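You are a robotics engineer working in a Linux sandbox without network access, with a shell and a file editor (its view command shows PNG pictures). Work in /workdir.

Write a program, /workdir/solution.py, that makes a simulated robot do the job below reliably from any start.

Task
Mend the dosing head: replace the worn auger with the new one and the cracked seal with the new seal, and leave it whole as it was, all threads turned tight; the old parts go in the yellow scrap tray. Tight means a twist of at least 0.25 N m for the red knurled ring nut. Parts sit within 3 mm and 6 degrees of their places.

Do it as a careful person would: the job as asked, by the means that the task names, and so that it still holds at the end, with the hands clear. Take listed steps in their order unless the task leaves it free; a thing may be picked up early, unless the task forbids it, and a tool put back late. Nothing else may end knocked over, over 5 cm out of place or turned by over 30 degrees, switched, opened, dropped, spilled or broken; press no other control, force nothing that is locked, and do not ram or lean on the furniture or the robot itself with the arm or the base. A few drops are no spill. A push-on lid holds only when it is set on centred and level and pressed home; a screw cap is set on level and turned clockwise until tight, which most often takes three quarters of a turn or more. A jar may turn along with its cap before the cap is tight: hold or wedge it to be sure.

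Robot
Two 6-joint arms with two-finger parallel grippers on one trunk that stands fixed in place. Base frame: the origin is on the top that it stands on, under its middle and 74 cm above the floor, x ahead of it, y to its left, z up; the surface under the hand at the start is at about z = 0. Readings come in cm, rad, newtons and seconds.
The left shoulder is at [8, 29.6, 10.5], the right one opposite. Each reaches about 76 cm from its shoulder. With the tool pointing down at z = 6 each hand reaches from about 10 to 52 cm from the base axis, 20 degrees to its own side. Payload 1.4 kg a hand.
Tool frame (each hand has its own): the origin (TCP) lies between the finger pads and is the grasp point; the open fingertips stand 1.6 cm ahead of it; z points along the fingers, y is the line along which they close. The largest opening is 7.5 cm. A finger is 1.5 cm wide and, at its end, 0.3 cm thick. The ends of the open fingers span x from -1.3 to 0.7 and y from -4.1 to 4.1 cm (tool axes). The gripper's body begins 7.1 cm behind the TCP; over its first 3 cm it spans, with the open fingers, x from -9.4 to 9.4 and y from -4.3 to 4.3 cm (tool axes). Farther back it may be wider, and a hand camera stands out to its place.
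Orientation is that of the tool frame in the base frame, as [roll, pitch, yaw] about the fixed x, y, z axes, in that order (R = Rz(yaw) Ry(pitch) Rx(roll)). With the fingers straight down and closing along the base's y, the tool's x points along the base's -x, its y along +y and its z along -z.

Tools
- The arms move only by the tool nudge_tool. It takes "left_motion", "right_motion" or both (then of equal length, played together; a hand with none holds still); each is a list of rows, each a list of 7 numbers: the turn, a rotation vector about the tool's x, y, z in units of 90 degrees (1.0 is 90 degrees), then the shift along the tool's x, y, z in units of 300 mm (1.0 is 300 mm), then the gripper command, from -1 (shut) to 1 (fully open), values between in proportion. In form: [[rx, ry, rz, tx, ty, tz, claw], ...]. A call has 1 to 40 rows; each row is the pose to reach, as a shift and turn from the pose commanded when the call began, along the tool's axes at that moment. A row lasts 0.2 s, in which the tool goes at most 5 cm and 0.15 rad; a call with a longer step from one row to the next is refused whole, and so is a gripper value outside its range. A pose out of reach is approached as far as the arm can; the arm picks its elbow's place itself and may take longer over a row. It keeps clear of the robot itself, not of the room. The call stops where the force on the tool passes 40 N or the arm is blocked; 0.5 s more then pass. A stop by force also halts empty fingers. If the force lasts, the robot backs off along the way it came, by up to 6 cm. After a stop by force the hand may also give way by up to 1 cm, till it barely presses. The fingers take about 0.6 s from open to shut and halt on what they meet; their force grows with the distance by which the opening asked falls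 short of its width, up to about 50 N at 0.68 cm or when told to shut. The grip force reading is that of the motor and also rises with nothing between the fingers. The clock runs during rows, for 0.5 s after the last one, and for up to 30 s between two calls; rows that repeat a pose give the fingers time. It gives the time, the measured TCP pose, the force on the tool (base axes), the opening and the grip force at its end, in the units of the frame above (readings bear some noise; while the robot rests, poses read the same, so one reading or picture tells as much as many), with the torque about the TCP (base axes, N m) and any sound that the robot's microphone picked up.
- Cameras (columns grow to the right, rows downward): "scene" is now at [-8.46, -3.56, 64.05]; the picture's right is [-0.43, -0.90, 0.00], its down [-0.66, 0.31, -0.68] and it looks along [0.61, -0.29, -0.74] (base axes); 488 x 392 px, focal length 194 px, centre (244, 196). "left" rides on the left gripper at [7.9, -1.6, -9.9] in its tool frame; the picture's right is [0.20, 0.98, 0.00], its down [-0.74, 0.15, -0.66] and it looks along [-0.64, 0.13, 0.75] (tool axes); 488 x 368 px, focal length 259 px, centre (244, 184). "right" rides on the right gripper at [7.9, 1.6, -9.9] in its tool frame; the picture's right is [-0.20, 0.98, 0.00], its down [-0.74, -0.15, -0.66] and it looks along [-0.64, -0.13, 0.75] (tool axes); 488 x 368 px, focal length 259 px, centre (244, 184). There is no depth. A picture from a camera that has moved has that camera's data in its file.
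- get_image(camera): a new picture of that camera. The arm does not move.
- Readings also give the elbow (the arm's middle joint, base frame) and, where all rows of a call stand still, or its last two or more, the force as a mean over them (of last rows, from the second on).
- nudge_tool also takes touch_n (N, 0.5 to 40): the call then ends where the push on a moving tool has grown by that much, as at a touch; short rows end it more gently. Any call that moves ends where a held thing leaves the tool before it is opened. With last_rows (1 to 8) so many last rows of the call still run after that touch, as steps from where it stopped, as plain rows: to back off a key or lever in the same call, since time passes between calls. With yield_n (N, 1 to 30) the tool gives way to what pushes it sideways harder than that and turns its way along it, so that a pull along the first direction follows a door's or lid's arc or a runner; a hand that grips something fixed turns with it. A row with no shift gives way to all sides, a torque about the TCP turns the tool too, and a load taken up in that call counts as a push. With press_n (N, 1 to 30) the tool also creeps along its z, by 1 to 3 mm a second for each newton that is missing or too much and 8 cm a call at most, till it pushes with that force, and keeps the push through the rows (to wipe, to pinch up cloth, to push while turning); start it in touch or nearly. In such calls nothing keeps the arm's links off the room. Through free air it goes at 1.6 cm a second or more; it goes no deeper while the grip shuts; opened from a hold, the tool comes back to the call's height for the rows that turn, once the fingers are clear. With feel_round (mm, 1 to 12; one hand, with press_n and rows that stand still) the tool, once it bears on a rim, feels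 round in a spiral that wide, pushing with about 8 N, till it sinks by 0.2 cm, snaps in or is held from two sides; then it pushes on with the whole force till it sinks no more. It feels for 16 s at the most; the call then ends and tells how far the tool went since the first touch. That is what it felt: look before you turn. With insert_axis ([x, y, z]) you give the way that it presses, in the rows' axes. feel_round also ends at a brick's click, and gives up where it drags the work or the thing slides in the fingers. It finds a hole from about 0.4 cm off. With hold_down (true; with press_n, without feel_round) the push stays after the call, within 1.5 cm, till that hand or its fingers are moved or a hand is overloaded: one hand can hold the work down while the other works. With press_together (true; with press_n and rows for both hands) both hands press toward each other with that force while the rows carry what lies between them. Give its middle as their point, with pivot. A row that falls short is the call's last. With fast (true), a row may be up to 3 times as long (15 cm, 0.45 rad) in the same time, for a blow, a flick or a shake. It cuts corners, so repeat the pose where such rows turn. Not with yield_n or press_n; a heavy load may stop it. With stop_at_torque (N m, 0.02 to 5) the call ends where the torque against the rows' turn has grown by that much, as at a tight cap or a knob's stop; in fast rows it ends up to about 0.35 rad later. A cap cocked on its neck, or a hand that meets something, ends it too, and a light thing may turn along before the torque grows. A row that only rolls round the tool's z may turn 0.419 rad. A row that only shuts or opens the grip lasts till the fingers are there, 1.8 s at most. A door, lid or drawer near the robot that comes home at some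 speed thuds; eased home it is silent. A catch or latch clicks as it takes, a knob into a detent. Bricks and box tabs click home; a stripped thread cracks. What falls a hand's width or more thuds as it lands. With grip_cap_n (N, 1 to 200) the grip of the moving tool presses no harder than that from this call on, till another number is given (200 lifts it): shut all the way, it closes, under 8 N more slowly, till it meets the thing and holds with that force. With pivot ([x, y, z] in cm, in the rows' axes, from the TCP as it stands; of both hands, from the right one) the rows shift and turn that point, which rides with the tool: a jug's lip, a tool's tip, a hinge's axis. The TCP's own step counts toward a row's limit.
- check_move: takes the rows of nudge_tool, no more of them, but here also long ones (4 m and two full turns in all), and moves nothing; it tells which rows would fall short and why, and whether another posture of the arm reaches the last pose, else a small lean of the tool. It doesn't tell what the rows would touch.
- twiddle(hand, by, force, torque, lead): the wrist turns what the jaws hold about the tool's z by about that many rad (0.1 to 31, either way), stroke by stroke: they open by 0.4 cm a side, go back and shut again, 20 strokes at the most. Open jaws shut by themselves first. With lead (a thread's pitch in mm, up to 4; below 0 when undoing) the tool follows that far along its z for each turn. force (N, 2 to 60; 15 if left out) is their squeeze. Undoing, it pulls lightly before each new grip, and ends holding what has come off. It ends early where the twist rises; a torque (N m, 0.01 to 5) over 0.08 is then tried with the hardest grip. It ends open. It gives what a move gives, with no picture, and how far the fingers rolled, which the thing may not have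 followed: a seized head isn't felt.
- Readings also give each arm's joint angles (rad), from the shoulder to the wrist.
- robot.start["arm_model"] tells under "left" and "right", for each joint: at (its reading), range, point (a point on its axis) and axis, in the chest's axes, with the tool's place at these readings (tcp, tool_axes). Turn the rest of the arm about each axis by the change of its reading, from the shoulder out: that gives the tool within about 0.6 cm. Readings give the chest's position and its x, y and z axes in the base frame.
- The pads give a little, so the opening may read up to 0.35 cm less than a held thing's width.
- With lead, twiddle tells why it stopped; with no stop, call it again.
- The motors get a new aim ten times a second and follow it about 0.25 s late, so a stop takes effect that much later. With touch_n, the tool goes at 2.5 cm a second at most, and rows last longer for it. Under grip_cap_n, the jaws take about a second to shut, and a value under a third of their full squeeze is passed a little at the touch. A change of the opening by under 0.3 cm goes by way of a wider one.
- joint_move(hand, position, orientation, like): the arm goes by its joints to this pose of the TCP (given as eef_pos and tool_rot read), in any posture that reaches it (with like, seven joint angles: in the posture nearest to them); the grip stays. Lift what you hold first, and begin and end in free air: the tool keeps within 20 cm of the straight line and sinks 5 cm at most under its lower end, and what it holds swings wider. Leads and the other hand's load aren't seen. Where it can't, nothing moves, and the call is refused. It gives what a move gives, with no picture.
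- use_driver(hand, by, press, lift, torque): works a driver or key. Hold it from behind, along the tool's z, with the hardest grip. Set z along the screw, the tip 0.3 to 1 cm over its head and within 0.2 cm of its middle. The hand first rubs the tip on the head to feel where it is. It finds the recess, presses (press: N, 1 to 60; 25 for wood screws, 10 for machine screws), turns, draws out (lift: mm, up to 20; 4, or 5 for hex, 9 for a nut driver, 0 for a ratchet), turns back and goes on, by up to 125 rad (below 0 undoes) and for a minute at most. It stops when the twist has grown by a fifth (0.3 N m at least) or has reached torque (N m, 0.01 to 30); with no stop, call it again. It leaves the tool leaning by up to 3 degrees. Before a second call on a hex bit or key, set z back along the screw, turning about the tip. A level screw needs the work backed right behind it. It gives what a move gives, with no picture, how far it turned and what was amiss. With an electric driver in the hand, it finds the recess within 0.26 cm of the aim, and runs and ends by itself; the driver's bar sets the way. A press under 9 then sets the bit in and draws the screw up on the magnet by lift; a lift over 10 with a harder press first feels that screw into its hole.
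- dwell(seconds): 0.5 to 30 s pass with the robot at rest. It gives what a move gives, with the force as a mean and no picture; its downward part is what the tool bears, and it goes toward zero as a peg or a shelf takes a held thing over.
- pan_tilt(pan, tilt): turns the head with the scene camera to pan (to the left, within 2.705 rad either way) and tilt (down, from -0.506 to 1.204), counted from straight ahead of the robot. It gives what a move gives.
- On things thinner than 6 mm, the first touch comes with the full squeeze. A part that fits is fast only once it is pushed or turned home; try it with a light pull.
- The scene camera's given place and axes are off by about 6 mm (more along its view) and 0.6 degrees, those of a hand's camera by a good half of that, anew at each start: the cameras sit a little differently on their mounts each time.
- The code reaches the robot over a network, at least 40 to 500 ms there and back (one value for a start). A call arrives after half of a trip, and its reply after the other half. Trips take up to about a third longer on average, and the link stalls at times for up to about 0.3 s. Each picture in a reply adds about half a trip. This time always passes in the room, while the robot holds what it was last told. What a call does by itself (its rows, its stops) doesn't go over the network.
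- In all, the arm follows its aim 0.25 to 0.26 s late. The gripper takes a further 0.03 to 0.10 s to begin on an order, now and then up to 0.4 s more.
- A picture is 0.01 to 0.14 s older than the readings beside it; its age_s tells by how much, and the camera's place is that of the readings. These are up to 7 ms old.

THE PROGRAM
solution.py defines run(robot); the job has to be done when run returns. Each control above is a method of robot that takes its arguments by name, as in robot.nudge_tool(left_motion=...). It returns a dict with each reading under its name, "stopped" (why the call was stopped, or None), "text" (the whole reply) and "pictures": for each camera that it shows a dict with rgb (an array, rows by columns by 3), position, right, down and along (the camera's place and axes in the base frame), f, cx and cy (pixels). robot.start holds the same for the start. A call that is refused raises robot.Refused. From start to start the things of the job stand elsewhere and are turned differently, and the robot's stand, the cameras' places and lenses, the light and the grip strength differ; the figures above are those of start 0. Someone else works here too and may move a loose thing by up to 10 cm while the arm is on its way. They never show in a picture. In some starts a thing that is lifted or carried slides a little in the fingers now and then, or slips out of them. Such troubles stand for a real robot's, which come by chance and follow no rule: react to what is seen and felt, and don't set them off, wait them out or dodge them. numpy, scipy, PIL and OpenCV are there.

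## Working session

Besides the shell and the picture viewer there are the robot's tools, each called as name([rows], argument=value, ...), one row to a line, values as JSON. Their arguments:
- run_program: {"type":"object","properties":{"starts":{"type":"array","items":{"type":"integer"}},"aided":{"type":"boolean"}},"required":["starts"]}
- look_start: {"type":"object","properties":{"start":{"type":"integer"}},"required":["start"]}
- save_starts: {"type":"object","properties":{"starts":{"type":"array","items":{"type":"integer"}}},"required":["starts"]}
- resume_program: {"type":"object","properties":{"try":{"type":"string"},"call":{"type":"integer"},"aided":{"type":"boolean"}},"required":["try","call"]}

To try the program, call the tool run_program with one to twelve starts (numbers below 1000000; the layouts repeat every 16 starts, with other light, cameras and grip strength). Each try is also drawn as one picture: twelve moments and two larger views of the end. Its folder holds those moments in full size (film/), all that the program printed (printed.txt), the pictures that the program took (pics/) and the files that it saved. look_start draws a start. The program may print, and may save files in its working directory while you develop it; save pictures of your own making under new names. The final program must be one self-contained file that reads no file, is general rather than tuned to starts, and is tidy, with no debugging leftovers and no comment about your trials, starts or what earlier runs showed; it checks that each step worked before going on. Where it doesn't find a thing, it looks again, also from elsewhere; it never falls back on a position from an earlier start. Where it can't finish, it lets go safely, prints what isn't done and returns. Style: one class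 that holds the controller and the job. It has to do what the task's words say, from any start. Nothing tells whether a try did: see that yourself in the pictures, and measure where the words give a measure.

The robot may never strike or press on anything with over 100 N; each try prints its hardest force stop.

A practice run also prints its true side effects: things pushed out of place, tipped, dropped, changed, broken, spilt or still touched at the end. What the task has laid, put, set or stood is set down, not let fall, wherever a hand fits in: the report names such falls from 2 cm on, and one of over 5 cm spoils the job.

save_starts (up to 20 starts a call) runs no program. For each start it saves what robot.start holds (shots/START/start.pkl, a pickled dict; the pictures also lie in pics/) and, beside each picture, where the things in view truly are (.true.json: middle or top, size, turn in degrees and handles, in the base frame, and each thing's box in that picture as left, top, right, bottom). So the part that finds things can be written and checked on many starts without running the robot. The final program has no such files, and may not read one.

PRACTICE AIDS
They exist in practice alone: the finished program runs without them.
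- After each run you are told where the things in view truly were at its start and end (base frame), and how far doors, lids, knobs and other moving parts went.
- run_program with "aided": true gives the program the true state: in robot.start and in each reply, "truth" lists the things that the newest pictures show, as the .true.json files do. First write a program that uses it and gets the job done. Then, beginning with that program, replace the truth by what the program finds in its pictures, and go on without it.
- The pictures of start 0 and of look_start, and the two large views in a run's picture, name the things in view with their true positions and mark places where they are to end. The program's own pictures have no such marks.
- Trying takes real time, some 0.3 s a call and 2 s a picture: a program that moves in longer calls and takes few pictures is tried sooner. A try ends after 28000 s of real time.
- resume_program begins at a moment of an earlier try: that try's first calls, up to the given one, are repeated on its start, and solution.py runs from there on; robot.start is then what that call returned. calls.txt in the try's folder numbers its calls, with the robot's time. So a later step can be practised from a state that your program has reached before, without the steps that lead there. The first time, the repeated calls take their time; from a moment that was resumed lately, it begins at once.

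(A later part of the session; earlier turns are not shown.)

```bash
cd /workdir; sed -n 1,520p dev/job.py
```

```text
"""Mend the dosing head with the right arm.

Lengths are in cm and angles in rad. A pose is a 4 x 4 matrix. A part's own z runs along its
axis, from its foot upward; the head's own frame lies on the table, under its spigot.
"""
import itertools
from types import SimpleNamespace

import cv2
import numpy as np
from scipy.optimize import least_squares
from scipy.spatial.transform import Rotation

X, Y, Z = np.eye(3)
DEG = np.pi / 180

# The arm
JOINTS = [0, 1, 3, 4, 5, 6]                             # those of the seven readings that move
PLAY = np.array([8, 13, 16, 16, 14, 12]) * 1e-3         # lag of each joint from its friction
STIFFNESS = np.array([80, 80, 80, 10, 10, 10.0])        # N m / rad
FULL_GAP = 7.5
TIP = 1.6                                               # the fingertips, ahead of the TCP
# A finger's cross-sections: far edge, near edge, thickness and place along the tool's z
FINGER = [(-0.5, 0.75, 0.3, 1.6), (-1.4, 0.8, 0.4, 0.5), (-3, 0.9, 0.7, -1.3),
          (-4.5, 1.0, 1.05, -2.6), (-6, 1.1, 1.4, -4), (-9.4, 1.3, 2.2, -5.3)]

# A grid on the table, counted from the arm's base
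CELL = 0.25
CELLS = np.dstack(np.meshgrid(np.arange(-10, 66, CELL), np.arange(-30, 45, CELL), 0.0))


# ---------------------------------------------------------------- geometry

def frame(place=(0, 0, 0), turn=(0, 0, 0)):
    pose = np.eye(4)
    pose[:3, :3] = cv2.Rodrigues(np.array(turn, float))[0]
    pose[:3, 3] = place
    return pose


def inverse(pose):
    return np.linalg.inv(pose)


def put(pose, points):
    return np.asarray(points) @ pose[:3, :3].T + pose[:3, 3]


def moved(pose, shift=(0, 0, 0), turn=(0, 0, 0)):
    """The pose shifted, and turned about its own origin, both in base axes."""
    return frame(pose[:3, 3] + shift, turn) @ frame(-pose[:3, 3]) @ pose


def between(start, end):
    """The shift and turn that moved() needs to get from start to end."""
    turn = Rotation.from_matrix(end[:3, :3] @ start[:3, :3].T).as_rotvec()
    return np.r_[end[:3, 3] - start[:3, 3], turn]


def hand(place, heading, lean=0.0):
    """A tool pose, fingers down and leaning toward the heading, the camera on the other side."""
    return frame(place, heading * Z) @ frame(turn=(np.pi - lean) * Y)


def norm(vector, axis=-1):
    return np.linalg.norm(vector, axis=axis)


def bearing(vector):
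    return np.arctan2(vector[1], vector[0])


def toward(angle):
    return np.array([np.cos(angle), np.sin(angle), 0.0])


def wrapped(angle, period=2 * np.pi):
    return (angle + period / 2) % period - period / 2


def lattice(*values):
    return np.array(list(itertools.product(*values)), float)


def box(half_x, half_y, foot, top):
    return lattice((-half_x, half_x), (-half_y, half_y), (foot, top))


def lathe(*profile, sides=48):
    """The corners of a turned body, from (radius, height) pairs."""
    round_ = toward_all(np.arange(sides) * 2 * np.pi / sides)
    return np.vstack([radius * round_ + height * Z for radius, height in profile])


def toward_all(angles):
    return np.c_[np.cos(angles), np.sin(angles), 0 * angles]


def finger(side, gap):
    return np.array([(x, side * (gap / 2 + out), z) for far, near, thick, z in FINGER
                     for x in np.linspace(far, near, 3) for out in (0, thick)])


def hand_points(gap):
    """Points on the fingers, the gripper's body and the camera, in the tool frame."""
    body = [(x, y, -7.1) for x in (-3.5, 0, 3.5) for y in (-5, -2.5, 0, 2.5, 5)]
    camera = box(2, 2.2, -11.5, -9) + [8.3, 1.6, 0]
    return np.vstack([finger(-1, gap), finger(1, gap), body, camera])


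# ---------------------------------------------------------------- the things

PLATE = box(7.5, 6.0, 0.1, 0.7)
# What is fixed on the table, in the head's frame: from and to along x and y, and height
FIXED = [(-7.5, 7.5, -6, 6, 0.8), (-4.4, 4.4, -3.9, 3.9, 3.4), (-1.5, 1.5, 0, 9.7, 4.0)]
NECK_TOP, RING_HEIGHT, SOCKET_TOP = 5.2, 0.8, 7.3
NUT_FOOT, NUT_HEIGHT, NUT_WIDTH = 4.4, 3.4, 5.65
NUT_RISE, NUT_HANG = 0.6, 2.4   # how far the nut rises when undone, and hangs below the tube
NUT = lathe((2.84, 0.12), (2.84, NUT_HEIGHT - 0.15))
RING = lathe((2.0, 0), (2.1, 0.1), (2.1, RING_HEIGHT - 0.1), (2.0, RING_HEIGHT))
TUBE_FOOT, TUBE_LENGTH = 6.8, 7.2
TUBE = lathe((1.35, 0), (1.35, TUBE_LENGTH))
AUGER_FOOT, AUGER_LENGTH = 5.7, 7.6
AUGER = lathe((0.5, 0), (0.95, 1.6), (0.95, 6.8), (0.2, AUGER_LENGTH), sides=12)
AUGER_RADIUS, AUGER_GRIP = 0.95, 4.6
# Places just within and just beyond the auger's outline, along its axis and across it
AUGER_CORE = np.vstack([lattice(np.linspace(0.15, 7.0, 18), (-0.22, 0.22)),
                        lattice((1.8, 2.0, 2.2), (-0.6, 0.6)), lattice((0.15, 7.4), (-0.05, 0.05))])
AUGER_RIM = np.vstack([lattice((0, 0.3, 0.6, 0.9), (-0.65, 0.65)),
                       lattice(np.linspace(1.5, 7.2, 9), (-1.2, 1.2)),
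                       lattice((-0.15, 7.75), (-0.2, 0, 0.2))])
AUGER_FLIGHTS = lattice(np.arange(2.2, 7, 0.3), (-0.5, 0, 0.5))
TRAY_FLOOR = 0.4
LEAFLET = 11.0                  # the leaflet may stand this near on the motor's side of the head, leaning away
STROKE, STROKES = 3.7, 14       # how far the wrist turns the nut at a time, and how often at the most
TIGHT = 0.55                    # N m: well over the 0.25 asked for, as the wrist's friction adds to it
TRIES = 8                       # for each step of the job

# Where a part is tried on the spigot, from its middle, and through which degrees the auger is turned there
RING_STEPS = -0.15 * np.sqrt(np.arange(10))[:, None] * toward_all(2.4 * np.arange(10))
AUGER_STEPS = np.outer((0, 0.3, -0.3), X)
AUGER_SWEEP = np.r_[-45:45:6, 48:-49:-6]

# Views of the head for calibration: heading from the arm's own, lean, distance and height
SURVEY = [(0, 8, 8, 16), (-50, 8, 8, 15), (-30, 38, 7, 11.5), (0, 15, 7.5, 12),
          (35, 38, 7, 11.5), (50, 8, 8, 15), (85, 12, 8, 13.5)]
# Places to look for a lost part: reach and heading from the arm's base, and the hand's turn
SEARCH = [(30, -10, 0), (46, -10, 0), (46, 20, 40), (28, 25, -40), (26, -35, 0), (26, 60, 0),
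          (42, 45, -30), (44, -30, 0), (52, 5, -20), (20, 10, 0)]


class Setback(Exception):
    """Something did not go as it should; the step may be tried again."""


def new_part(name, colour, marks, hull, width, seat):
    """A loose part, with the corners of what bears its colour and of its whole body.

    width is the fingers' opening on it, and seat the height of its foot on the head. pose is
    where it was last seen; in_hand is its pose in the tool frame while it is held.
    """
    return SimpleNamespace(name=name, colour=colour, marks=marks, hull=hull, width=width, seat=seat,
                           pose=None, in_hand=None)


def middle_of(part, pose):
    return put(pose, Z * part.marks[:, 2].max() / 2)

# ---------------------------------------------------------------- pictures

def camera_pose(picture):
    pose = frame(picture["position"])
    axes = np.array([picture["right"], picture["down"], picture["along"]]).T
    pose[:3, :3] = Rotation.from_matrix(axes).as_matrix()
    return pose


def project(view, points):
    seen = put(inverse(view.pose), points)
    return view.centre + view.focal * seen[..., :2] / np.maximum(seen[..., 2:], 0.01)


def on_level(view, pixels, height):
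    """Where the lines of sight through these pixels meet the level plane at that height."""
    flat = (np.asarray(pixels, float) - view.centre) / view.focal
    rays = np.concatenate([flat, np.ones_like(flat[..., :1])], -1) @ view.pose[:3, :3].T
    eye = view.pose[:3, 3]
    return eye + rays * (height - eye[2]) / np.minimum(rays[..., 2:], -1e-3)


def sample(image, pixels):
    """The image's values at a rows by columns array of pixel places, 0 outside it."""
    pixels = np.clip(pixels - 0.5, -9, 9999).astype(np.float32)
    return cv2.remap(image.astype(np.float32), pixels[..., 0], pixels[..., 1], cv2.INTER_LINEAR)


def tints(rgb):
    """How much redder and bluer than green each pixel is, whatever its brightness."""
    level = np.log(cv2.GaussianBlur(rgb, (0, 0), 0.7) + 6)
    return level[..., 0] - level[..., 1], level[..., 2] - level[..., 1]


def colours(red, blue):
    """Masks of the materials, from tints counted from the table's own."""
    return {
        "table": (abs(red) < 0.1) & (abs(blue) < 0.16),
        "plate": (blue > 0.25) & (blue - red > 0.3),
        "blue": (blue > 0.64) & (red < -0.2),
        "red": (red > 0.65) & (blue > -0.2 - 0.6 * (red - 0.65)),
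        "reddish": (red > 0.38) & (blue > -0.22 - 0.6 * np.maximum(red - 0.65, 0)),
        "yellow": (blue < -0.45) & (red > 0.1) & (red < 0.7),
        "tan": (blue < -0.17) & (blue > -0.6) & (red > 0.2) & (red < 0.55),
        "rust": (blue < -0.2) & (red > 0.5) & (red < 1.1),
        "steel": (red > 0.09) & (red < 0.48) & (blue > -0.15) & (blue < 0.42),
    }


def silhouette(view, bodies, pose, fine=1):
    """A mask of these convex bodies, with so many points to a pixel each way."""
    mask = np.zeros(np.array(view.rgb.shape[:2]) * fine, np.uint8)
    for corners in bodies:
        pixels = np.clip(project(view, put(pose, corners)), -3000, 3000) * fine - 0.5
        cv2.fillConvexPoly(mask, cv2.convexHull(np.int32(pixels * 16)), 1, shift=4)
    return mask


def share_round(view, patch, mask, width):
    """How much of a band round a patch, as far as the hand leaves it open, lies in a mask."""
    inner, outer = (cv2.dilate(np.uint8(patch), np.ones((size, size))) for size in (2 * width + 1, 4 * width + 1))
    band = (outer > inner) & view.open
    return mask[band].sum() / (band.sum() + 1)


def outline(view, bodies, pose, spacing=2.0):
    """Points (in the part's frame) and outward normals along the outline of convex bodies."""
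    points, normals = [], []
    for corners in bodies:
        pixels = np.clip(project(view, put(pose, corners)), -3000, 3000)
        first = cv2.convexHull(pixels.astype(np.float32), returnPoints=False)[:, 0]
        second = np.roll(first, -1)
        sides = pixels[second] - pixels[first]
        lengths = norm(sides) + 1e-9
        places = np.arange(spacing / 2, lengths.sum(), spacing)
        side = np.searchsorted(lengths.cumsum(), places)
        rest = ((lengths.cumsum()[side] - places) / lengths[side])[:, None]
        points.append(corners[first[side]] * rest + corners[second[side]] * (1 - rest))
        normals.append(sides[side, ::-1] * [1, -1] / lengths[side, None])
    points, normals = np.vstack(points), np.vstack(normals)
    if len(bodies) > 1 and len(points):
        beyond = project(view, put(pose, points))[:, None] + normals[:, None] * [[0.8], [2.5]]
        outer = sample(silhouette(view, bodies, pose, 3), beyond * 3).max(1) < 0.5
        points, normals = points[outer], normals[outer]
    return points, normals


def edges_near(view, inside, outside, pixels, normals, reach):
    """Along each normal, the place where the inside mask gives way to the outside mask."""
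    steps = np.arange(-reach - 4, reach + 4.01, 0.5)
    lines = pixels[:, None] + normals[:, None] * steps[None, :, None]
    inner, outer, rgb = sample(inside, lines), sample(outside, lines), sample(view.rgb, lines)
    score = np.stack([inner[:, k - 6:k - 2].mean(1) * outer[:, k + 3:k + 7].mean(1)
                      - 0.15 * abs(inner[:, k] - 0.5) - 0.01 * abs(steps[k])
                      for k in range(8, len(steps) - 8)], 1)
    best = score.argmax(1) + 8
    ramp = rgb[np.arange(len(best))[:, None], best[:, None] + np.arange(-6, 7)]
    beyond = ramp[:, -2:].mean(1, keepdims=True)
    contrast = ramp[:, :2].mean(1, keepdims=True) - beyond
    share = ((ramp - beyond) * contrast).sum(2) / ((contrast ** 2).sum(2) + 1e-6)
    offset = steps[best] + (np.clip(share[:, 2:-2], -0.2, 1.2).sum(1) - 4.5) * 0.5
    return pixels + normals * offset[:, None], score.max(1) > 0.55


def fit(view, shapes, start, freedom, reaches=(6, 3, 2, 2)):
    """Move a part from its start pose till its outline lies on the picture's edges.

    shapes lists (convex bodies, mask inside, mask outside). The columns of freedom are the
    shifts and turns that the part may take, each as large as the doubt about it.
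    """
    amounts = np.zeros(freedom.shape[1])
    pose = start
    for reach in reaches:
        matches, count = [], 0
        for bodies, inside, outside in shapes:
            points, normals = outline(view, bodies, pose)
            if len(points) == 0:
                return SimpleNamespace(pose=start, points=0, share=0.0)
            pixels = project(view, put(pose, points))
            edges, found = edges_near(view, inside, outside, pixels, normals, reach)
            matches.append((points[found], normals[found], edges[found]))
            count += len(points)
        points, normals, edges = (np.vstack(column) for column in zip(*matches))
        for _ in range(4):
            world = put(pose, points)
            miss = ((project(view, world) - edges) * normals).sum(1)
            seen = put(inverse(view.pose), world)
            slope = np.c_[normals, -(normals * seen[:, :2]).sum(1) / seen[:, 2]]
            slope = (slope * view.focal / seen[:, 2:]) @ view.pose[:3, :3].T
            slope = np.c_[slope, np.cross(world - pose[:3, 3], slope)] @ freedom
            weighted = slope.T / (1 + (miss / max(0.5, reach / 4)) ** 2)
            certainty = weighted @ slope + np.eye(len(amounts))
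            amounts = amounts - np.linalg.solve(certainty, weighted @ miss + amounts)
            pose = moved(start, *np.split(freedom @ amounts, 2))
    good = int((abs(miss) < 0.8).sum())
    doubt = freedom @ np.linalg.solve(certainty, freedom.T)
    return SimpleNamespace(pose=pose, points=good, share=good / count, doubt=doubt)


def freedoms(shift, turn=(0, 0, 0), axes=np.eye(3)):
    """The freedom for fit(), from doubts along and about these axes."""
    return np.kron(np.eye(2), axes) @ np.diag(np.r_[np.ones(3) * shift, np.ones(3) * turn])


def likeness(view, colour, middles, axes):
    """How much the picture looks like an auger, for each of these middles and axes."""
    across = np.cross(axes, middles - view.pose[:3, 3])
    across /= norm(across)[:, None]

    def values(image, marks):
        along = axes[:, None] * (marks[:, :1] - AUGER_LENGTH / 2)
        pixels = project(view, middles[:, None] + along + across[:, None] * marks[:, 1:])
        return sample(cv2.blur(np.float32(image), (3, 3)), pixels)

    core = values(view.masks[colour] & view.open, AUGER_CORE).mean(1)
    rim = values(view.ground | ~view.open | view.tray & (colour == "rust"), AUGER_RIM).mean(1)
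    light = values(view.light, AUGER_FLIGHTS).reshape(len(middles), -1, 3)
    ripple = np.median(abs(np.diff(light, axis=1)).mean(2), 1)
    return core ** 2 * rim * np.minimum(1, ripple / 0.07)


def fit_auger(view, colour, start, freedom):
    """The likeness and the pose of the auger that suits a picture best; freedom as in fit()."""
    middle, amounts = start @ frame(Z * AUGER_LENGTH / 2), np.zeros(freedom.shape[1])
    for step in (1.2, 0.6, 0.4, 0.25, 0.25):
        trials = amounts + step * lattice(*[range(-2, 3)] * len(amounts))
        shifts, turns = np.split(trials @ freedom.T, 2, axis=1)
        scores = likeness(view, colour, middle[:3, 3] + shifts,
                          Rotation.from_rotvec(turns).apply(middle[:3, 2].copy()))
        amounts = np.average(trials, 0, np.exp(100 * scores - norm(trials) ** 2 / 2))
    return scores.max(), moved(middle, *np.split(freedom @ amounts, 2)) @ frame(-Z * AUGER_LENGTH / 2)


def lying(middle, heading):
    """The pose of an auger that lies with its tip toward the heading."""
    return frame(middle, heading * Z) @ frame(-X * AUGER_LENGTH / 2, Y * np.pi / 2)


def fingertip(views, guess):
    """The pixel of the fingertip near the guess; it is the same in all these views."""
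    half, fine = 30, 6
    u, v = guess.astype(int)
    patch = np.median([view.rgb[v - half:v + half, u - half:u + half].max(2) for view in views], 0)
    limit = np.percentile(patch, [4, 60]).mean()
    dark = cv2.resize(patch, None, fx=fine, fy=fine, interpolation=cv2.INTER_CUBIC) < limit
    labels = cv2.connectedComponents(dark.astype(np.uint8))[1]
    rows, columns = np.nonzero(labels == np.bincount(labels[-1], minlength=2)[1:].argmax() + 1)
    end = rows < rows.min() + 2 * fine
    return np.array([u - half + (columns[end].mean() + 0.5) / fine, v - half + rows.min() / fine])


class Mender:
    """The right arm's controller, its sight and the job."""

    def __init__(self, robot):
        self.robot = robot
        model = robot.start["arm_model"]["right"]
        chest = np.array(robot.start["chest position"])
        self.model_joints = np.array(model["at"])[JOINTS]
        self.ranges = np.array(model["range"])[JOINTS]
        self.pivots = np.array(model["point"])[JOINTS] + chest
        self.axes = np.array(model["axis"])[JOINTS]
        self.axes /= norm(self.axes)[:, None]
        self.model_tool = frame(np.array(model["tcp"]) + chest,
                                Rotation.from_matrix(np.transpose(model["tool_axes"])).as_rotvec())
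        self.base = self.pivots[0] * [1, 1, 0]
        self.zero = np.zeros(6)         # true joint angles less their readings
        self.lead = np.zeros(6)         # commanded joint angles less the true ones
        self.claw = 1.0
        self.note(robot.start)
        self.given_mount = inverse(self.pose) @ camera_pose(robot.start["pictures"]["right"])
        self.mount = self.given_mount   # the hand camera in the tool frame
        self.table_tint = {}
        self.views = []
        self.head = None
        self.held = None                # the part in the fingers
        self.setbacks = 0               # in the present step
        self.posts = {}                 # upright things to keep clear of: place, radius, height
        self.tube = new_part("tube", "reddish", NUT, np.vstack([NUT, TUBE + Z * NUT_HANG]), 2.65, NUT_FOOT + NUT_RISE)
        self.worn = new_part("worn auger", "rust", AUGER, AUGER, 1.8, AUGER_FOOT)
        self.auger = new_part("new auger", "steel", AUGER, AUGER, 1.8, AUGER_FOOT)
        self.brass = new_part("brass ring", "yellow", RING, RING, 4.04, NECK_TOP + RING_HEIGHT)
        self.cracked = new_part("cracked seal", "tan", RING, RING, 4.04, NECK_TOP)
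        self.seal = new_part("new seal", "blue", RING, RING, 4.04, NECK_TOP)

    # ------------------------------------------------------------ kinematics

    def chain(self, joints):
        """The tool's pose, and a point and the direction of each joint's axis."""
        pose, pivots, axes = np.eye(4), [], []
        for pivot, axis, angle in zip(self.pivots, self.axes, joints - self.model_joints):
            pivots.append(put(pose, pivot))
            axes.append(pose[:3, :3] @ axis)
            link = frame(turn=axis * angle)
            link[:3, 3] = pivot - link[:3, :3] @ pivot
            pose = pose @ link
        return pose @ self.model_tool, np.array(pivots), np.array(axes)

    def forward(self, joints):
        return self.chain(joints)[0]

    def jacobian(self, joints, point=(0, 0, 0)):
        pose, pivots, axes = self.chain(joints)
        return pose, np.vstack([np.cross(axes, put(pose, point) - pivots).T, axes.T])

    def solve(self, pose, joints):
        """The joint angles for a pose that lie nearest to those given, or None."""
        weights = np.array([1, 1, 1, 20, 20, 20])
        for _ in range(40):
            reached, slope = self.jacobian(joints)
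            miss, slope = between(reached, pose) * weights, slope * weights[:, None]
            if norm(miss) < 2e-3:
                return joints
            step = np.linalg.solve(slope.T @ slope + 0.5 * np.eye(6), slope.T @ miss)
            joints = joints + step * min(1, 0.4 / abs(step).max())
        return None

    def near(self, pose, joints):
        joints = self.solve(pose, joints)
        if joints is None:
            raise Setback("a pose is out of reach")
        return joints

    def posture(self, pose, margin=0.05):
        """The joint angles for a pose, or None if the arm cannot take it."""
        seed = np.array([self.heading(pose[:3, 3]), 0.1, 1.8, 1.1, np.pi / 2, 0])
        joints = self.solve(pose, seed)
        if joints is None:
            return None
        camera = (self.forward(joints - self.zero) @ self.mount)[:3, 3]
        if norm((camera - self.base)[:2]) < 9.5 + 10 * margin:
            return None
        joints[5] = wrapped(joints[5])
        low, high = self.ranges.T + self.zero
        # Near its full stretch the arm strays from the poses that it is given.
        low[2], high[3] = 0.42, min(high[3], 1.02 + 0.47 * joints[2])
        return joints if ((joints > low + margin) & (joints < high - margin)).all() else None

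    def heading(self, place):
        return bearing(place - self.base)

    def offset(self, point=(0, 0, 0)):
        """How far the hand is turned to the left from the arm's heading toward a point of the tool."""
        return wrapped(bearing(self.pose[:3, 1]) - np.pi / 2 - self.heading(put(self.pose, point)))

    # ------------------------------------------------------------ motion

    def note(self, reply):
        self.reply = reply
        self.gap = reply["right_finger_gap"]
        self.force = np.array(reply.get("right_mean force", reply["right_wrist_force"]))
        turn = Rotation.from_euler("xyz", reply["right_tool_rot"]).as_rotvec()
        self.note_pose(frame(reply["right_eef_pos"], turn))

    def note_pose(self, read):
        rough = np.array(self.reply["right_joint angles"])[JOINTS]
        fine = self.solve(read, rough)
        self.joints = (rough if fine is None else fine) + self.zero
        self.pose = self.forward(self.joints)

    def send(self, rows, **options):
        """Run the rows. Returns False if the arm was stopped; it is then at rest and aims where it is."""
        self.note(self.robot.nudge_tool(right_motion=rows, **options))
        stopped = self.reply["stopped"]
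        if stopped:
            self.note({**self.robot.dwell(seconds=0.5), "stopped": stopped})
        return not stopped

    def play(self, aims, **options):
        """Command these joint angles in turn. Returns False if the arm was stopped."""
        last, steps = self.joints + self.lead, []
        low, high = self.ranges.T + self.zero
        for aim in np.clip(aims, low + 0.01, high - 0.01):
            speeds = [self.jacobian(joints)[1] @ (aim - last) for joints in np.linspace(last, aim, 3)]
            count = int((norm(np.reshape(speeds, (3, 2, 3))) / [4.5, 0.135]).max()) + 1
            steps.extend(np.linspace(last, aim, count + 1)[1:])
            last = aim
        for first in range(0, len(steps), 40):
            origin, rows = inverse(self.forward(self.joints + self.lead - self.zero)), []
            for aim in steps[first:first + 40]:
                row = between(np.eye(4), origin @ self.forward(aim - self.zero))
                rows.append([*(row[3:] / (np.pi / 2)), *(row[:3] / 30), self.claw])
            done = self.send(rows, **options)
            self.lead = (aim - self.joints) * done
            self.check_fingers()
            if not done:
                return False
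        return True

    def track(self, way, free=True, push=None, **options):
        """Go through these joint angles, each joint led by its friction lag.

        free says that nothing is touched, so that what the arm falls short by is not a push.
        push is a force (N) and a point of the tool: the joints are wound up by as much more as
        it takes to bear on that point with that force.
        """
        lead, run, last, aims = np.clip(self.lead, -PLAY, PLAY), np.zeros(6), self.joints, []
        for index, joints in enumerate(way):
            step, last = joints - last, joints
            run = np.where(run * step > 0, run + step, step)
            lead = np.where(abs(run) > 0.002, PLAY * np.sign(run), lead)
            aims.append(joints + lead)
            if push is not None:
                torque = self.jacobian(joints, push[1])[1][:3].T @ push[0] / 100
                aims[-1] += torque / STIFFNESS * min(1, (index + 1) / 3)
        done = self.play(aims + aims[-1:], **options)
        if done and free and (abs(self.lead).max() < 0.07 or norm(self.force) < 6):
            self.lead = np.where(abs(run) > 0.02, PLAY * np.sign(run), np.clip(self.lead, -PLAY, PLAY))
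        return done

    @staticmethod
    def paces(change, step):
```

```bash
cd /workdir; sed -n 520,940p dev/job.py
```

```text
    def paces(change, step):
        """The shares of a move at which its rows lie; a brisk one is eased to its end."""
        rows = max(norm(change[:3]) / step, norm(change[3:]) / 0.09, 0.01)
        if rows < 0.7 or step < 1:
            return np.linspace(0, 1, int(rows) + 2)[1:]
        return np.r_[np.linspace(0, rows - 0.6, int(rows - 0.6) + 2)[1:], rows - 0.15, rows] / rows

    def through(self, poses, within=1.8, **options):
        way = [self.joints]
        for pose in poses:
            way.append(self.near(pose, way[-1]))
        return self.track(way[1:], **options) and norm((self.pose - poses[-1])[:3, 3]) < within

    def line(self, goal, step=2.5, **options):
        """Move the tool straight to the goal, by step (cm) a row."""
        change = between(self.pose, goal)
        return self.through([moved(self.pose, *np.split(change * share, 2))
                             for share in self.paces(change, step)], **options)

    def settle(self, goal, point=(0, 0, 0), within=(0.15, 0.15, 0.3), tries=3):
        """Run up to the goal with every joint, as for a descent, till a point of the tool is over its own."""
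        joints = self.near(goal, self.joints)
        sense = np.where(self.near(moved(goal, -Z), joints) > joints - 0.002, 1, -1)
        for _ in range(tries):
            if norm((put(self.pose, point) - put(goal, point)) / within) < 1:
                return
            self.track([joints - sense * back for back in (0.024, 0.024, 0.018, 0.012, 0.006, 0)])

    def roll(self, angle, step=0.39, **options):
        """Turn the tool about its own z. Returns False if it was stopped."""
        angles = np.r_[np.linspace(0, angle, int(abs(angle) / step) + 2)[1:], angle]
        rows = [[0, 0, turn / (np.pi / 2), 0, 0, 0, self.claw] for turn in angles]
        goal = self.forward(self.joints + self.lead - self.zero) @ frame(turn=angle * Z)
        aim = self.solve(goal, self.joints - self.zero) if self.send(rows, **options) else None
        self.lead = np.zeros(6) if aim is None else aim + self.zero - self.joints
        return aim is not None

    def grip(self, gap, force=200):
        """Set the fingers to this opening; 0 shuts them on what lies between, with that force."""
        if (abs(self.lead) > PLAY + 0.004).any():
            self.play([self.joints + np.clip(self.lead, -PLAY, PLAY)])
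        self.claw = float(np.clip(2 * gap / FULL_GAP - 1, -1, 1))
        for _ in range(3):
            self.play([self.joints + self.lead] * 2, grip_cap_n=force)
            if gap > 0 or self.reply["right_finger_force"] > min(force, 50) / 2:
                return

    def raised(self, pose, height, margin=0.05):
        """A posture with the TCP over the pose at that height, leaning outward as needed."""
        across = np.cross(toward(self.heading(pose[:3, 3])), Z)
        for lean in np.arange(0, 61, 5) * DEG:
            joints = self.posture(moved(pose, Z * max(0, height - pose[2, 3]), across * lean), margin)
            if joints is not None:
                return joints
        return None

    def crossing(self, start, end):
        change = between(self.forward(start), self.forward(end))
        change[3:] = Z * max(norm(change[3:]), 0.7 * abs(end - start).max())
        return [start + (end - start) * share for share in self.paces(change, 3.0)]

    def travel(self, goal):
        """Go to a pose in free air: up, across no higher than is safe, and down."""
        end = self.posture(goal, 0.03)
        if end is None:
            raise Setback("a pose is out of reach")
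        points = hand_points(self.gap)
        if self.held:
            points = np.vstack([points, put(self.held.in_hand, self.held.hull)])
        for height in np.arange(min(self.pose[2, 3], goal[2, 3]), 30, 1.5):
            ends = [self.raised(self.pose, height, 0), self.raised(goal, height, 0.02)]
            if ends[0] is None or ends[1] is None:
                continue
            across = self.crossing(*ends)
            swept = np.vstack([put(self.forward(joints), points) for joints in ends + across])
            if self.is_clear(swept):
                way = self.crossing(self.joints, ends[0]) + across + self.crossing(ends[1], end)
                way = [b for a, b in zip([self.joints] + way, way) if abs(b - a).max() > 1e-3]
                if not self.track(way + [end]):
                    raise Setback(f"the arm was stopped on its way: {self.reply['stopped']}")
                return
        raise Setback("there is no clear way for the hand")

    def stand_off(self, heading=-30 * DEG):
        """Take the hand up and aside, out of the scene camera's way."""
        self.travel(hand(self.base + 24 * toward(heading) + Z * 22, heading, 20 * DEG))

    def is_clear(self, points, floor=4.5, margin=1.3):
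        return points[:, 2].min() > floor and not any(
            ((norm(points[:, :2] - place[:2]) < radius + margin) & (points[:, 2] < height + margin)).any()
            for place, radius, height in self.posts.values())

    # ------------------------------------------------------------ sight

    def look(self, camera="right"):
        picture = self.robot.get_image(camera=camera)["pictures"][camera]
        view = SimpleNamespace(rgb=picture["rgb"].astype(np.float32), focal=picture["f"],
                               centre=np.array([picture["cx"], picture["cy"]]),
                               pose=camera_pose(picture), camera=camera, gap=self.gap)
        if camera == "right":
            aim = self.joints + self.lead
            self.note_pose(view.pose @ inverse(self.given_mount))
            self.lead = aim - self.joints
            view.reading = self.joints - self.zero
            view.pose = self.pose @ self.mount
        self.classify(view)
        self.views.append(view)
        return view

    def classify(self, view):
        """Add to a view the masks of the materials, of the ground and of what the hand leaves open."""
        camera, (red, blue) = view.camera, tints(view.rgb)
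        if camera not in self.table_tint:
            green = (red < -0.08) & (blue < -0.05) & (red + blue < -0.25)
            self.table_tint[camera] = np.median(red[green]), np.median(blue[green])
        view.masks = colours(red - self.table_tint[camera][0], blue - self.table_tint[camera][1])
        view.ground = view.masks["table"].copy()
        if self.head is not None:
            on_plate = silhouette(view, [box(7.9, 6.4, 0, 0.8)], self.head) > 0
            view.ground |= on_plate & (red < self.table_tint[camera][0] + 0.05)
        view.bare = cv2.erode(np.uint8(view.ground), np.ones((5, 5)))
        view.tray = (view.masks["yellow"] | view.masks["tan"]) & ~view.masks["rust"]       # tan where shaded
        view.ground |= view.tray & ~view.masks["tan"]
        view.light = np.log(view.rgb.mean(2) + 6)
        view.open = np.ones(red.shape, bool)
        if camera == "right":
            gripper = [finger(-1, view.gap), finger(1, view.gap), box(2, 9, -9, -7.1)]
            hidden = silhouette(view, gripper, view.pose @ inverse(self.mount))
            view.open = cv2.dilate(hidden, np.ones((3, 3))) == 0

    def match(self, view, inside, outside, level, core, rim, headings):
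        """How well each place on a level shows a shape of one mask within a rim of another.

        core and rim are masks over a pattern's own coordinates. Returns the places, and at each
        the best score and its heading.
        """
        places = CELLS + self.base + Z * level
        pixels = project(view, places)
        inner, outer = sample(inside, pixels), sample(outside, pixels)
        x, y = np.meshgrid(*[np.arange(-10, 10.01, CELL)] * 2)
        scores = []
        for heading in headings:
            along, across = x * np.cos(heading) + y * np.sin(heading), y * np.cos(heading) - x * np.sin(heading)
            kernels = [np.float32(shape(along, across)) for shape in (core, rim)]
            scores.append(np.prod([cv2.filter2D(image, -1, kernel / kernel.sum())
                                   for image, kernel in zip((inner, outer), kernels)], 0))
        return places, np.max(scores, 0), np.asarray(headings)[np.argmax(scores, 0)]

    def find_head(self):
        """Find the head's blue plate with the scene camera, moving the arm if it is in the way."""
        def within(x, y):
            return lambda along, across: (abs(along) < x) & (abs(across) < y)

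        for heading in (None, -30 * DEG, 60 * DEG):
            if heading is not None:
                self.stand_off(heading)
            view = self.look("scene")
            places, scores, headings = self.match(
                view, view.masks["plate"], view.masks["table"], 0.8,
                lambda *at: within(7.4, 5.9)(*at) & ~within(4.6, 3.9)(*at),
                lambda *at: within(9, 7.5)(*at) & ~within(7.8, 6.3)(*at), np.arange(0, 180, 5) * DEG)
            best = np.unravel_index(scores.argmax(), scores.shape)
            if scores[best] > 0.25:
                self.head = frame(places[best] * [1, 1, 0], headings[best] * Z)
                self.posts["head"] = self.head[:3, 3], 3.2, TUBE_FOOT + TUBE_LENGTH
                return
        raise Setback("the dosing head was not found")

    def sight_head(self, view, rough):
        """Fit the closed head in a picture, allowing for an arm that is not yet calibrated."""
        start, masks = self.head, view.masks
        if rough:
            nut = project(view, put(start, Z * (NUT_FOOT + NUT_HEIGHT / 2)))
            _, _, sizes, middles = cv2.connectedComponentsWithStats(np.uint8(masks["red"]))
            blob = np.argmin(norm(middles - nut)[1:] + 1000 * (sizes[1:, 4] < 900)) + 1
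            start = moved(start, np.subtract(*on_level(view, [middles[blob], nut], NUT_FOOT + 2)))
        shapes = [([PLATE], masks["plate"], masks["table"]),
                  ([NUT + Z * NUT_FOOT], masks["red"], ~masks["red"] & (view.rgb.max(2) > 60))]
        return fit(view, shapes, start, freedoms(2.0, 0.1), (16, 10, 6, 3, 2, 2))

    def calibrate(self):
        """Find the joints' zeros, the hand camera's true mount and the head's place."""
        sightings, first_guess = [], self.head
        for offset, lean, distance, height in SURVEY:
            heading = self.heading(self.head[:3, 3]) + offset * DEG
            place = self.head[:3, 3] - distance * toward(heading) + Z * height
            joints = self.raised(hand(place, heading, lean * DEG), height)
            if joints is None:
                continue
            self.travel(self.forward(joints))
            view = self.look()
            seen = self.sight_head(view, rough=not sightings)
            if seen.points > 110:
                doubt = 0.5 * seen.doubt + np.diag([0.08] * 3 + [0.003] * 3) ** 2
                sightings.append((view, inverse(view.pose) @ seen.pose,
                                  np.linalg.inv(np.linalg.cholesky(doubt))))
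                self.adjust(sightings, first_guess)
        if len(sightings) < 4:
            raise Setback("the hand camera did not get enough good views of the head")
        for view in self.views:
            self.classify(view)
        motor = lattice((-0.7, 0, 0.7), (7, 8, 9), [2.5])
        sides = [self.head, self.head @ frame(turn=np.pi * Z)]
        self.head = min(sides, key=lambda head: sum(
            sample(view.bare, project(view, put(head, motor))[None]).sum() for view in self.views))

    def adjust(self, sightings, first_guess):
        """Fit the zeros, the mount and the head to the sightings and to the fingertips' pixels."""
        doubts = np.r_[0.01, 0.02, 0.02, 0.03, 0.03, 0.06, [0.4] * 3, [0.007] * 3, 1.0, 1.0, 0.1]
        views = [view for view, _, _ in sightings]
        tips = np.array([[0.75, side * (self.gap / 2 + 0.155), 1.58] for side in (-1, 1)])
        eye = SimpleNamespace(pose=self.mount, focal=views[0].focal, centre=views[0].centre)
        tip_pixels = [fingertip(views, guess) for guess in project(eye, tips)] if len(views) > 3 else None

        def model(amounts):
            zero, shift, turn, place, heading = np.split(amounts * doubts, [6, 9, 12, 14])
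            return (zero, moved(self.given_mount, shift, turn),
                    moved(first_guess, np.r_[place, 0], heading * Z))

        def misses(amounts):
            zero, eye.pose, head = model(amounts)
            parts = [weights @ between(head, self.forward(view.reading + zero) @ eye.pose @ seen)
                     for view, seen, weights in sightings]
            if tip_pixels is not None:
                parts.append((project(eye, tips) - tip_pixels).ravel() / 0.6)
            return np.concatenate(parts + [amounts])

        zero, self.mount, self.head = model(
            least_squares(misses, np.zeros(len(doubts)), loss="soft_l1", f_scale=2.5).x)
        self.joints = self.joints - self.zero + zero
        self.pose, self.zero = self.forward(self.joints), zero
        self.posts["head"] = self.head[:3, 3], *self.posts["head"][1:]
        for view in self.views:
            if view.camera == "right":
                view.pose = self.forward(view.reading + zero) @ self.mount

    # ------------------------------------------------------------ room on the table

    def fixed_height(self, points, margin=0.0):
        """The height of the head's plate, block or motor at each point, 0 beside them."""
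        x, y, _ = np.moveaxis(put(inverse(self.head), points), -1, 0)
        return np.max([top * ((x > x0 - margin) & (x < x1 + margin) & (y > y0 - margin) & (y < y1 + margin))
                       for x0, x1, y0, y1, top in FIXED], 0)

    def blocked(self, points):
        """Which points may lie in something: no picture shows bare ground behind or under them."""
        column = points[..., None, :] * [[1, 1, share] for share in (0, 0.3, 0.6, 1)]
        flat = column.reshape(len(points), -1, 3)
        bare = np.max([sample(view.bare, project(view, flat)) for view in self.views[-14:]], 0)
        fixed = self.fixed_height(points, 0.3)
        taken = np.where(fixed > 1, False, bare.reshape(column.shape[:-1]).max(-1) < 0.9)
        taken |= points[..., 2] < self.fixed_height(points) + 0.3 * (fixed > 1) * fixed
        for place, radius, height in self.posts.values():
            taken |= (norm((points - place)[..., :2]) < radius) & (points[..., 2] < height)
        return taken

    def roomiest(self, choices):
        """Of (cost, opening, tool poses) choices, the cheapest that is in reach and leaves room for the hand.

        Returns its opening and its first pose. After setbacks it asks for more room and varies.
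        """
        points = np.array([np.vstack([put(pose, hand_points(gap + 0.4 + 0.3 * self.setbacks)) for pose in poses])
                           for _, gap, poses in choices])
        crowding = (self.blocked(points) * np.interp(points[..., 2], [3, 12], [1, 0.05])).sum(1)
        variety = 0.4 * self.setbacks * np.random.default_rng(self.setbacks).random(len(choices))
        for index in np.argsort(crowding + variety + [choice[0] for choice in choices]):
            _, gap, poses = choices[index]
            if all(self.posture(moved(pose, Z * up)) is not None for pose in poses for up in (3, 0)):
                return gap, poses[0]
        raise Setback("there is no grip within reach")

    def free_spots(self, off_head):
        """Places within easy reach that have bare table round them, the best first."""
        places = (CELLS + self.base)[::2, ::2]
        bare = ~self.blocked(places + Z * 0.3) & (self.fixed_height(places) == 0)
        room = cv2.distanceTransform(np.uint8(bare), cv2.DIST_L2, 5)[::3, ::3] * 2 * CELL
        places = places[::3, ::3]
        reach, off = norm(places - self.base), norm(places - self.head[:3, 3])
        good = (reach > 23) & (reach < 42) & (off > off_head) & (room > 3.5)
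        if not good.any():
            raise Setback("there is no free place on the table")
        return places[good][np.argsort((0.05 * (reach + off) - np.minimum(room, 7))[good])]

    def find_tray(self):
        """The middle of the scrap tray's floor, and the heading of its long sides."""
        if self.setbacks:
            self.stand_off()
        view = self.look("scene")
        places = CELLS + self.base + Z * 2.5
        yellow = np.uint8(sample(view.masks["yellow"], project(view, places)) > 0.5)
        patches = cv2.findContours(cv2.dilate(yellow, np.ones((3, 3))), cv2.RETR_EXTERNAL, cv2.CHAIN_APPROX_SIMPLE)[0]
        for middle, sides, angle in map(cv2.minAreaRect, patches):
            if 11 < min(sides) * CELL < 18 and 14 < max(sides) * CELL < 22:
                place = places[round(middle[1]), round(middle[0])] * [1, 1, 0] + Z * TRAY_FLOOR
                return place, (angle + 90 * (sides[1] > sides[0])) * DEG
        raise Setback("the scrap tray is not in view")

    # ------------------------------------------------------------ finding the parts

    def look_at(self, place, offset=0.0, distance=9.0):
        """Point the fingers at a place from some way off and take a picture."""
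        for farther, turn, lean in lattice((0, 4, 8, 12), (offset, 0), (0, 10, -10, 20, -20, 30, 40, 50, 60)):
            pose = hand(place, self.heading(place) + turn, lean * DEG) @ frame(-Z * (distance + farther))
            points = put(pose, hand_points(self.gap))
            _, behind, height = put(inverse(self.head), points).T
            if (behind < LEAFLET + height / 2).all() and self.is_clear(points) and self.posture(pose) is not None:
                self.travel(pose)
                break
        return self.look()

    def sight(self, view, part, start, shift=0.4, turn=0.02):
        """Fit a part in a picture near its start pose. Returns its pose, or None."""
        if part.marks is AUGER:
            middle, heading = put(start, Z * AUGER_LENGTH / 2), bearing(start[:3, 2])
            middle[2] = self.fixed_height(middle) + AUGER_RADIUS + 0.15
            score, pose = max((fit_auger(view, part.colour, lying(middle, heading + flip),
                                         freedoms((0.5, 0.5, 0.15), 0.12)[:, [0, 1, 2, 5]]) for flip in (0, np.pi)),
                              key=lambda seen: seen[0])
            return pose if score > 0.56 else None
        mask = view.masks[part.colour] & view.open
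        shapes = [([part.marks], mask, ~mask & view.open)]
        seen = fit(view, shapes, start, freedoms(shift, np.multiply(turn, [1, 1, 0]), start[:3, :3]),
                   (12, 6, 3, 2, 2))
        return seen.pose if seen.points > 25 and seen.share > 0.3 else None

    def spots(self, view, part):
        """The poses that the patches of a part's colour and size in a picture suggest."""
        if part.marks is AUGER:
            return self.auger_spots(view, part)
        count, labels, boxes, middles = cv2.connectedComponentsWithStats(
            np.uint8(view.masks[part.colour] & view.open))
        poses = []
        for label in np.nonzero(boxes[1:, 4] > 25)[0] + 1:
            middle = part.marks[:, 2].mean()
            place = on_level(view, middles[label], middle)
            for _ in range(2):
                place = on_level(view, middles[label], middle + self.fixed_height(place))
            pose = frame(place - Z * middle)
            size = boxes[label, 4] / (silhouette(view, [part.marks], pose).sum() + 1)
            if (0.25 < size < 1.4 and 12 < norm(place - self.base) < 64
                    and share_round(view, labels == label, view.ground, 3) > 0.3):
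                poses.append(pose)
        return poses

    def auger_spots(self, view, part):
        places = (CELLS + self.base)[::2, ::2]
        places = places + Z * (AUGER_RADIUS + self.fixed_height(places))[..., None]
        pixels = project(view, places)
        places = places[(sample(view.masks[part.colour] & view.open, pixels) > 0.5) & (places[..., 2] < 2)
                        & (sample(cv2.blur(np.float32(view.ground), (31, 31)), pixels) > 0.2)]
        if len(places) == 0:
            return []
        headings = np.arange(0, 360, 12) * DEG
        scores = np.array([likeness(view, part.colour, places, np.tile(toward(heading), (len(places), 1)))
                           for heading in headings])
        heading, place = np.unravel_index(scores.argmax(), scores.shape)
        pose = self.sight(view, part, lying(places[place], headings[heading]))
        return [] if pose is None else [pose]

    def guesses(self, part):
        """Where a part may be: where it was last, where the pictures suggest, then all over the table."""
        if part.pose is not None:
            yield part.pose
        for view in self.views[:-15:-1]:
            yield from self.spots(view, part)
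        for reach, heading, offset in SEARCH:
            yield from self.spots(self.look_at(self.base + reach * toward(heading * DEG), offset * DEG, 17), part)
            if heading < -30:
                yield from self.spots(self.look("scene"), part)

    def locate(self, part):
        """Look closely wherever a part may be, till it is found. Returns the picture that shows it."""
        tried = []
        for first in self.guesses(part):
            pending = [first]
            while pending:
                guess = pending.pop()
                place = middle_of(part, guess)
                if any(norm(place - other) < 3 for other in tried):
                    continue
                tried.append(place)
                view = self.look_at(place, (0, 35, -35)[self.setbacks % 3] * DEG)
                pending += self.spots(view, part)
                for start in [guess] + [pose for pose in pending if norm(middle_of(part, pose) - place) < 4]:
                    pose = self.sight(view, part, start, (0.6, 0.6, 0.2))
                    if pose is not None:
                        part.pose = pose
                        return view
        raise Setback(f"the {part.name} was not found")

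    def fit_plate(self, view):
        seen = fit(view, [([PLATE], view.masks["plate"], view.masks["table"])], self.head,
                   freedoms(0.2, 0.006), (5, 3, 2, 2))
        return seen.pose if seen.points > 40 else self.head

    def sight_plate(self, view):
        """The head's pose, as calibrated and as its plate shows in this picture."""
        return moved(self.head, (self.fit_plate(view) - self.head)[:3, 3] * [0.6, 0.6, 1])

    def sight_stack(self, view):
        """The head's pose, as the brass ring on it shows in this picture."""
        mask, along = view.masks["yellow"], bearing(view.pose[:3, 2])
        seen = fit(view, [([RING + Z * self.brass.seat], mask, ~mask)], self.head,
                   freedoms((0.06, 0.3, 0.3), 0.001, frame(turn=along * Z)[:3, :3]), (12, 6, 3, 2, 2))
        return seen.pose if seen.points > 30 else self.head

    def on_head(self, part):
        return part.pose is not None and norm((part.pose - self.head)[:2, 3]) < 1.2 and part.pose[2, 2] > 0.9

    def seated(self, part):
        return self.head @ frame(Z * part.seat)

    # ------------------------------------------------------------ picking and placing

    def must(self, done, what):
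        if not done:
            raise Setback(f"{what} ({self.reply['stopped'] or 'the hand fell short'})")

    def rise(self, height, step=1.5):
        goal = self.raised(self.pose, self.pose[2, 3] + height, 0)
        return goal is not None and self.line(self.forward(goal), step)
```

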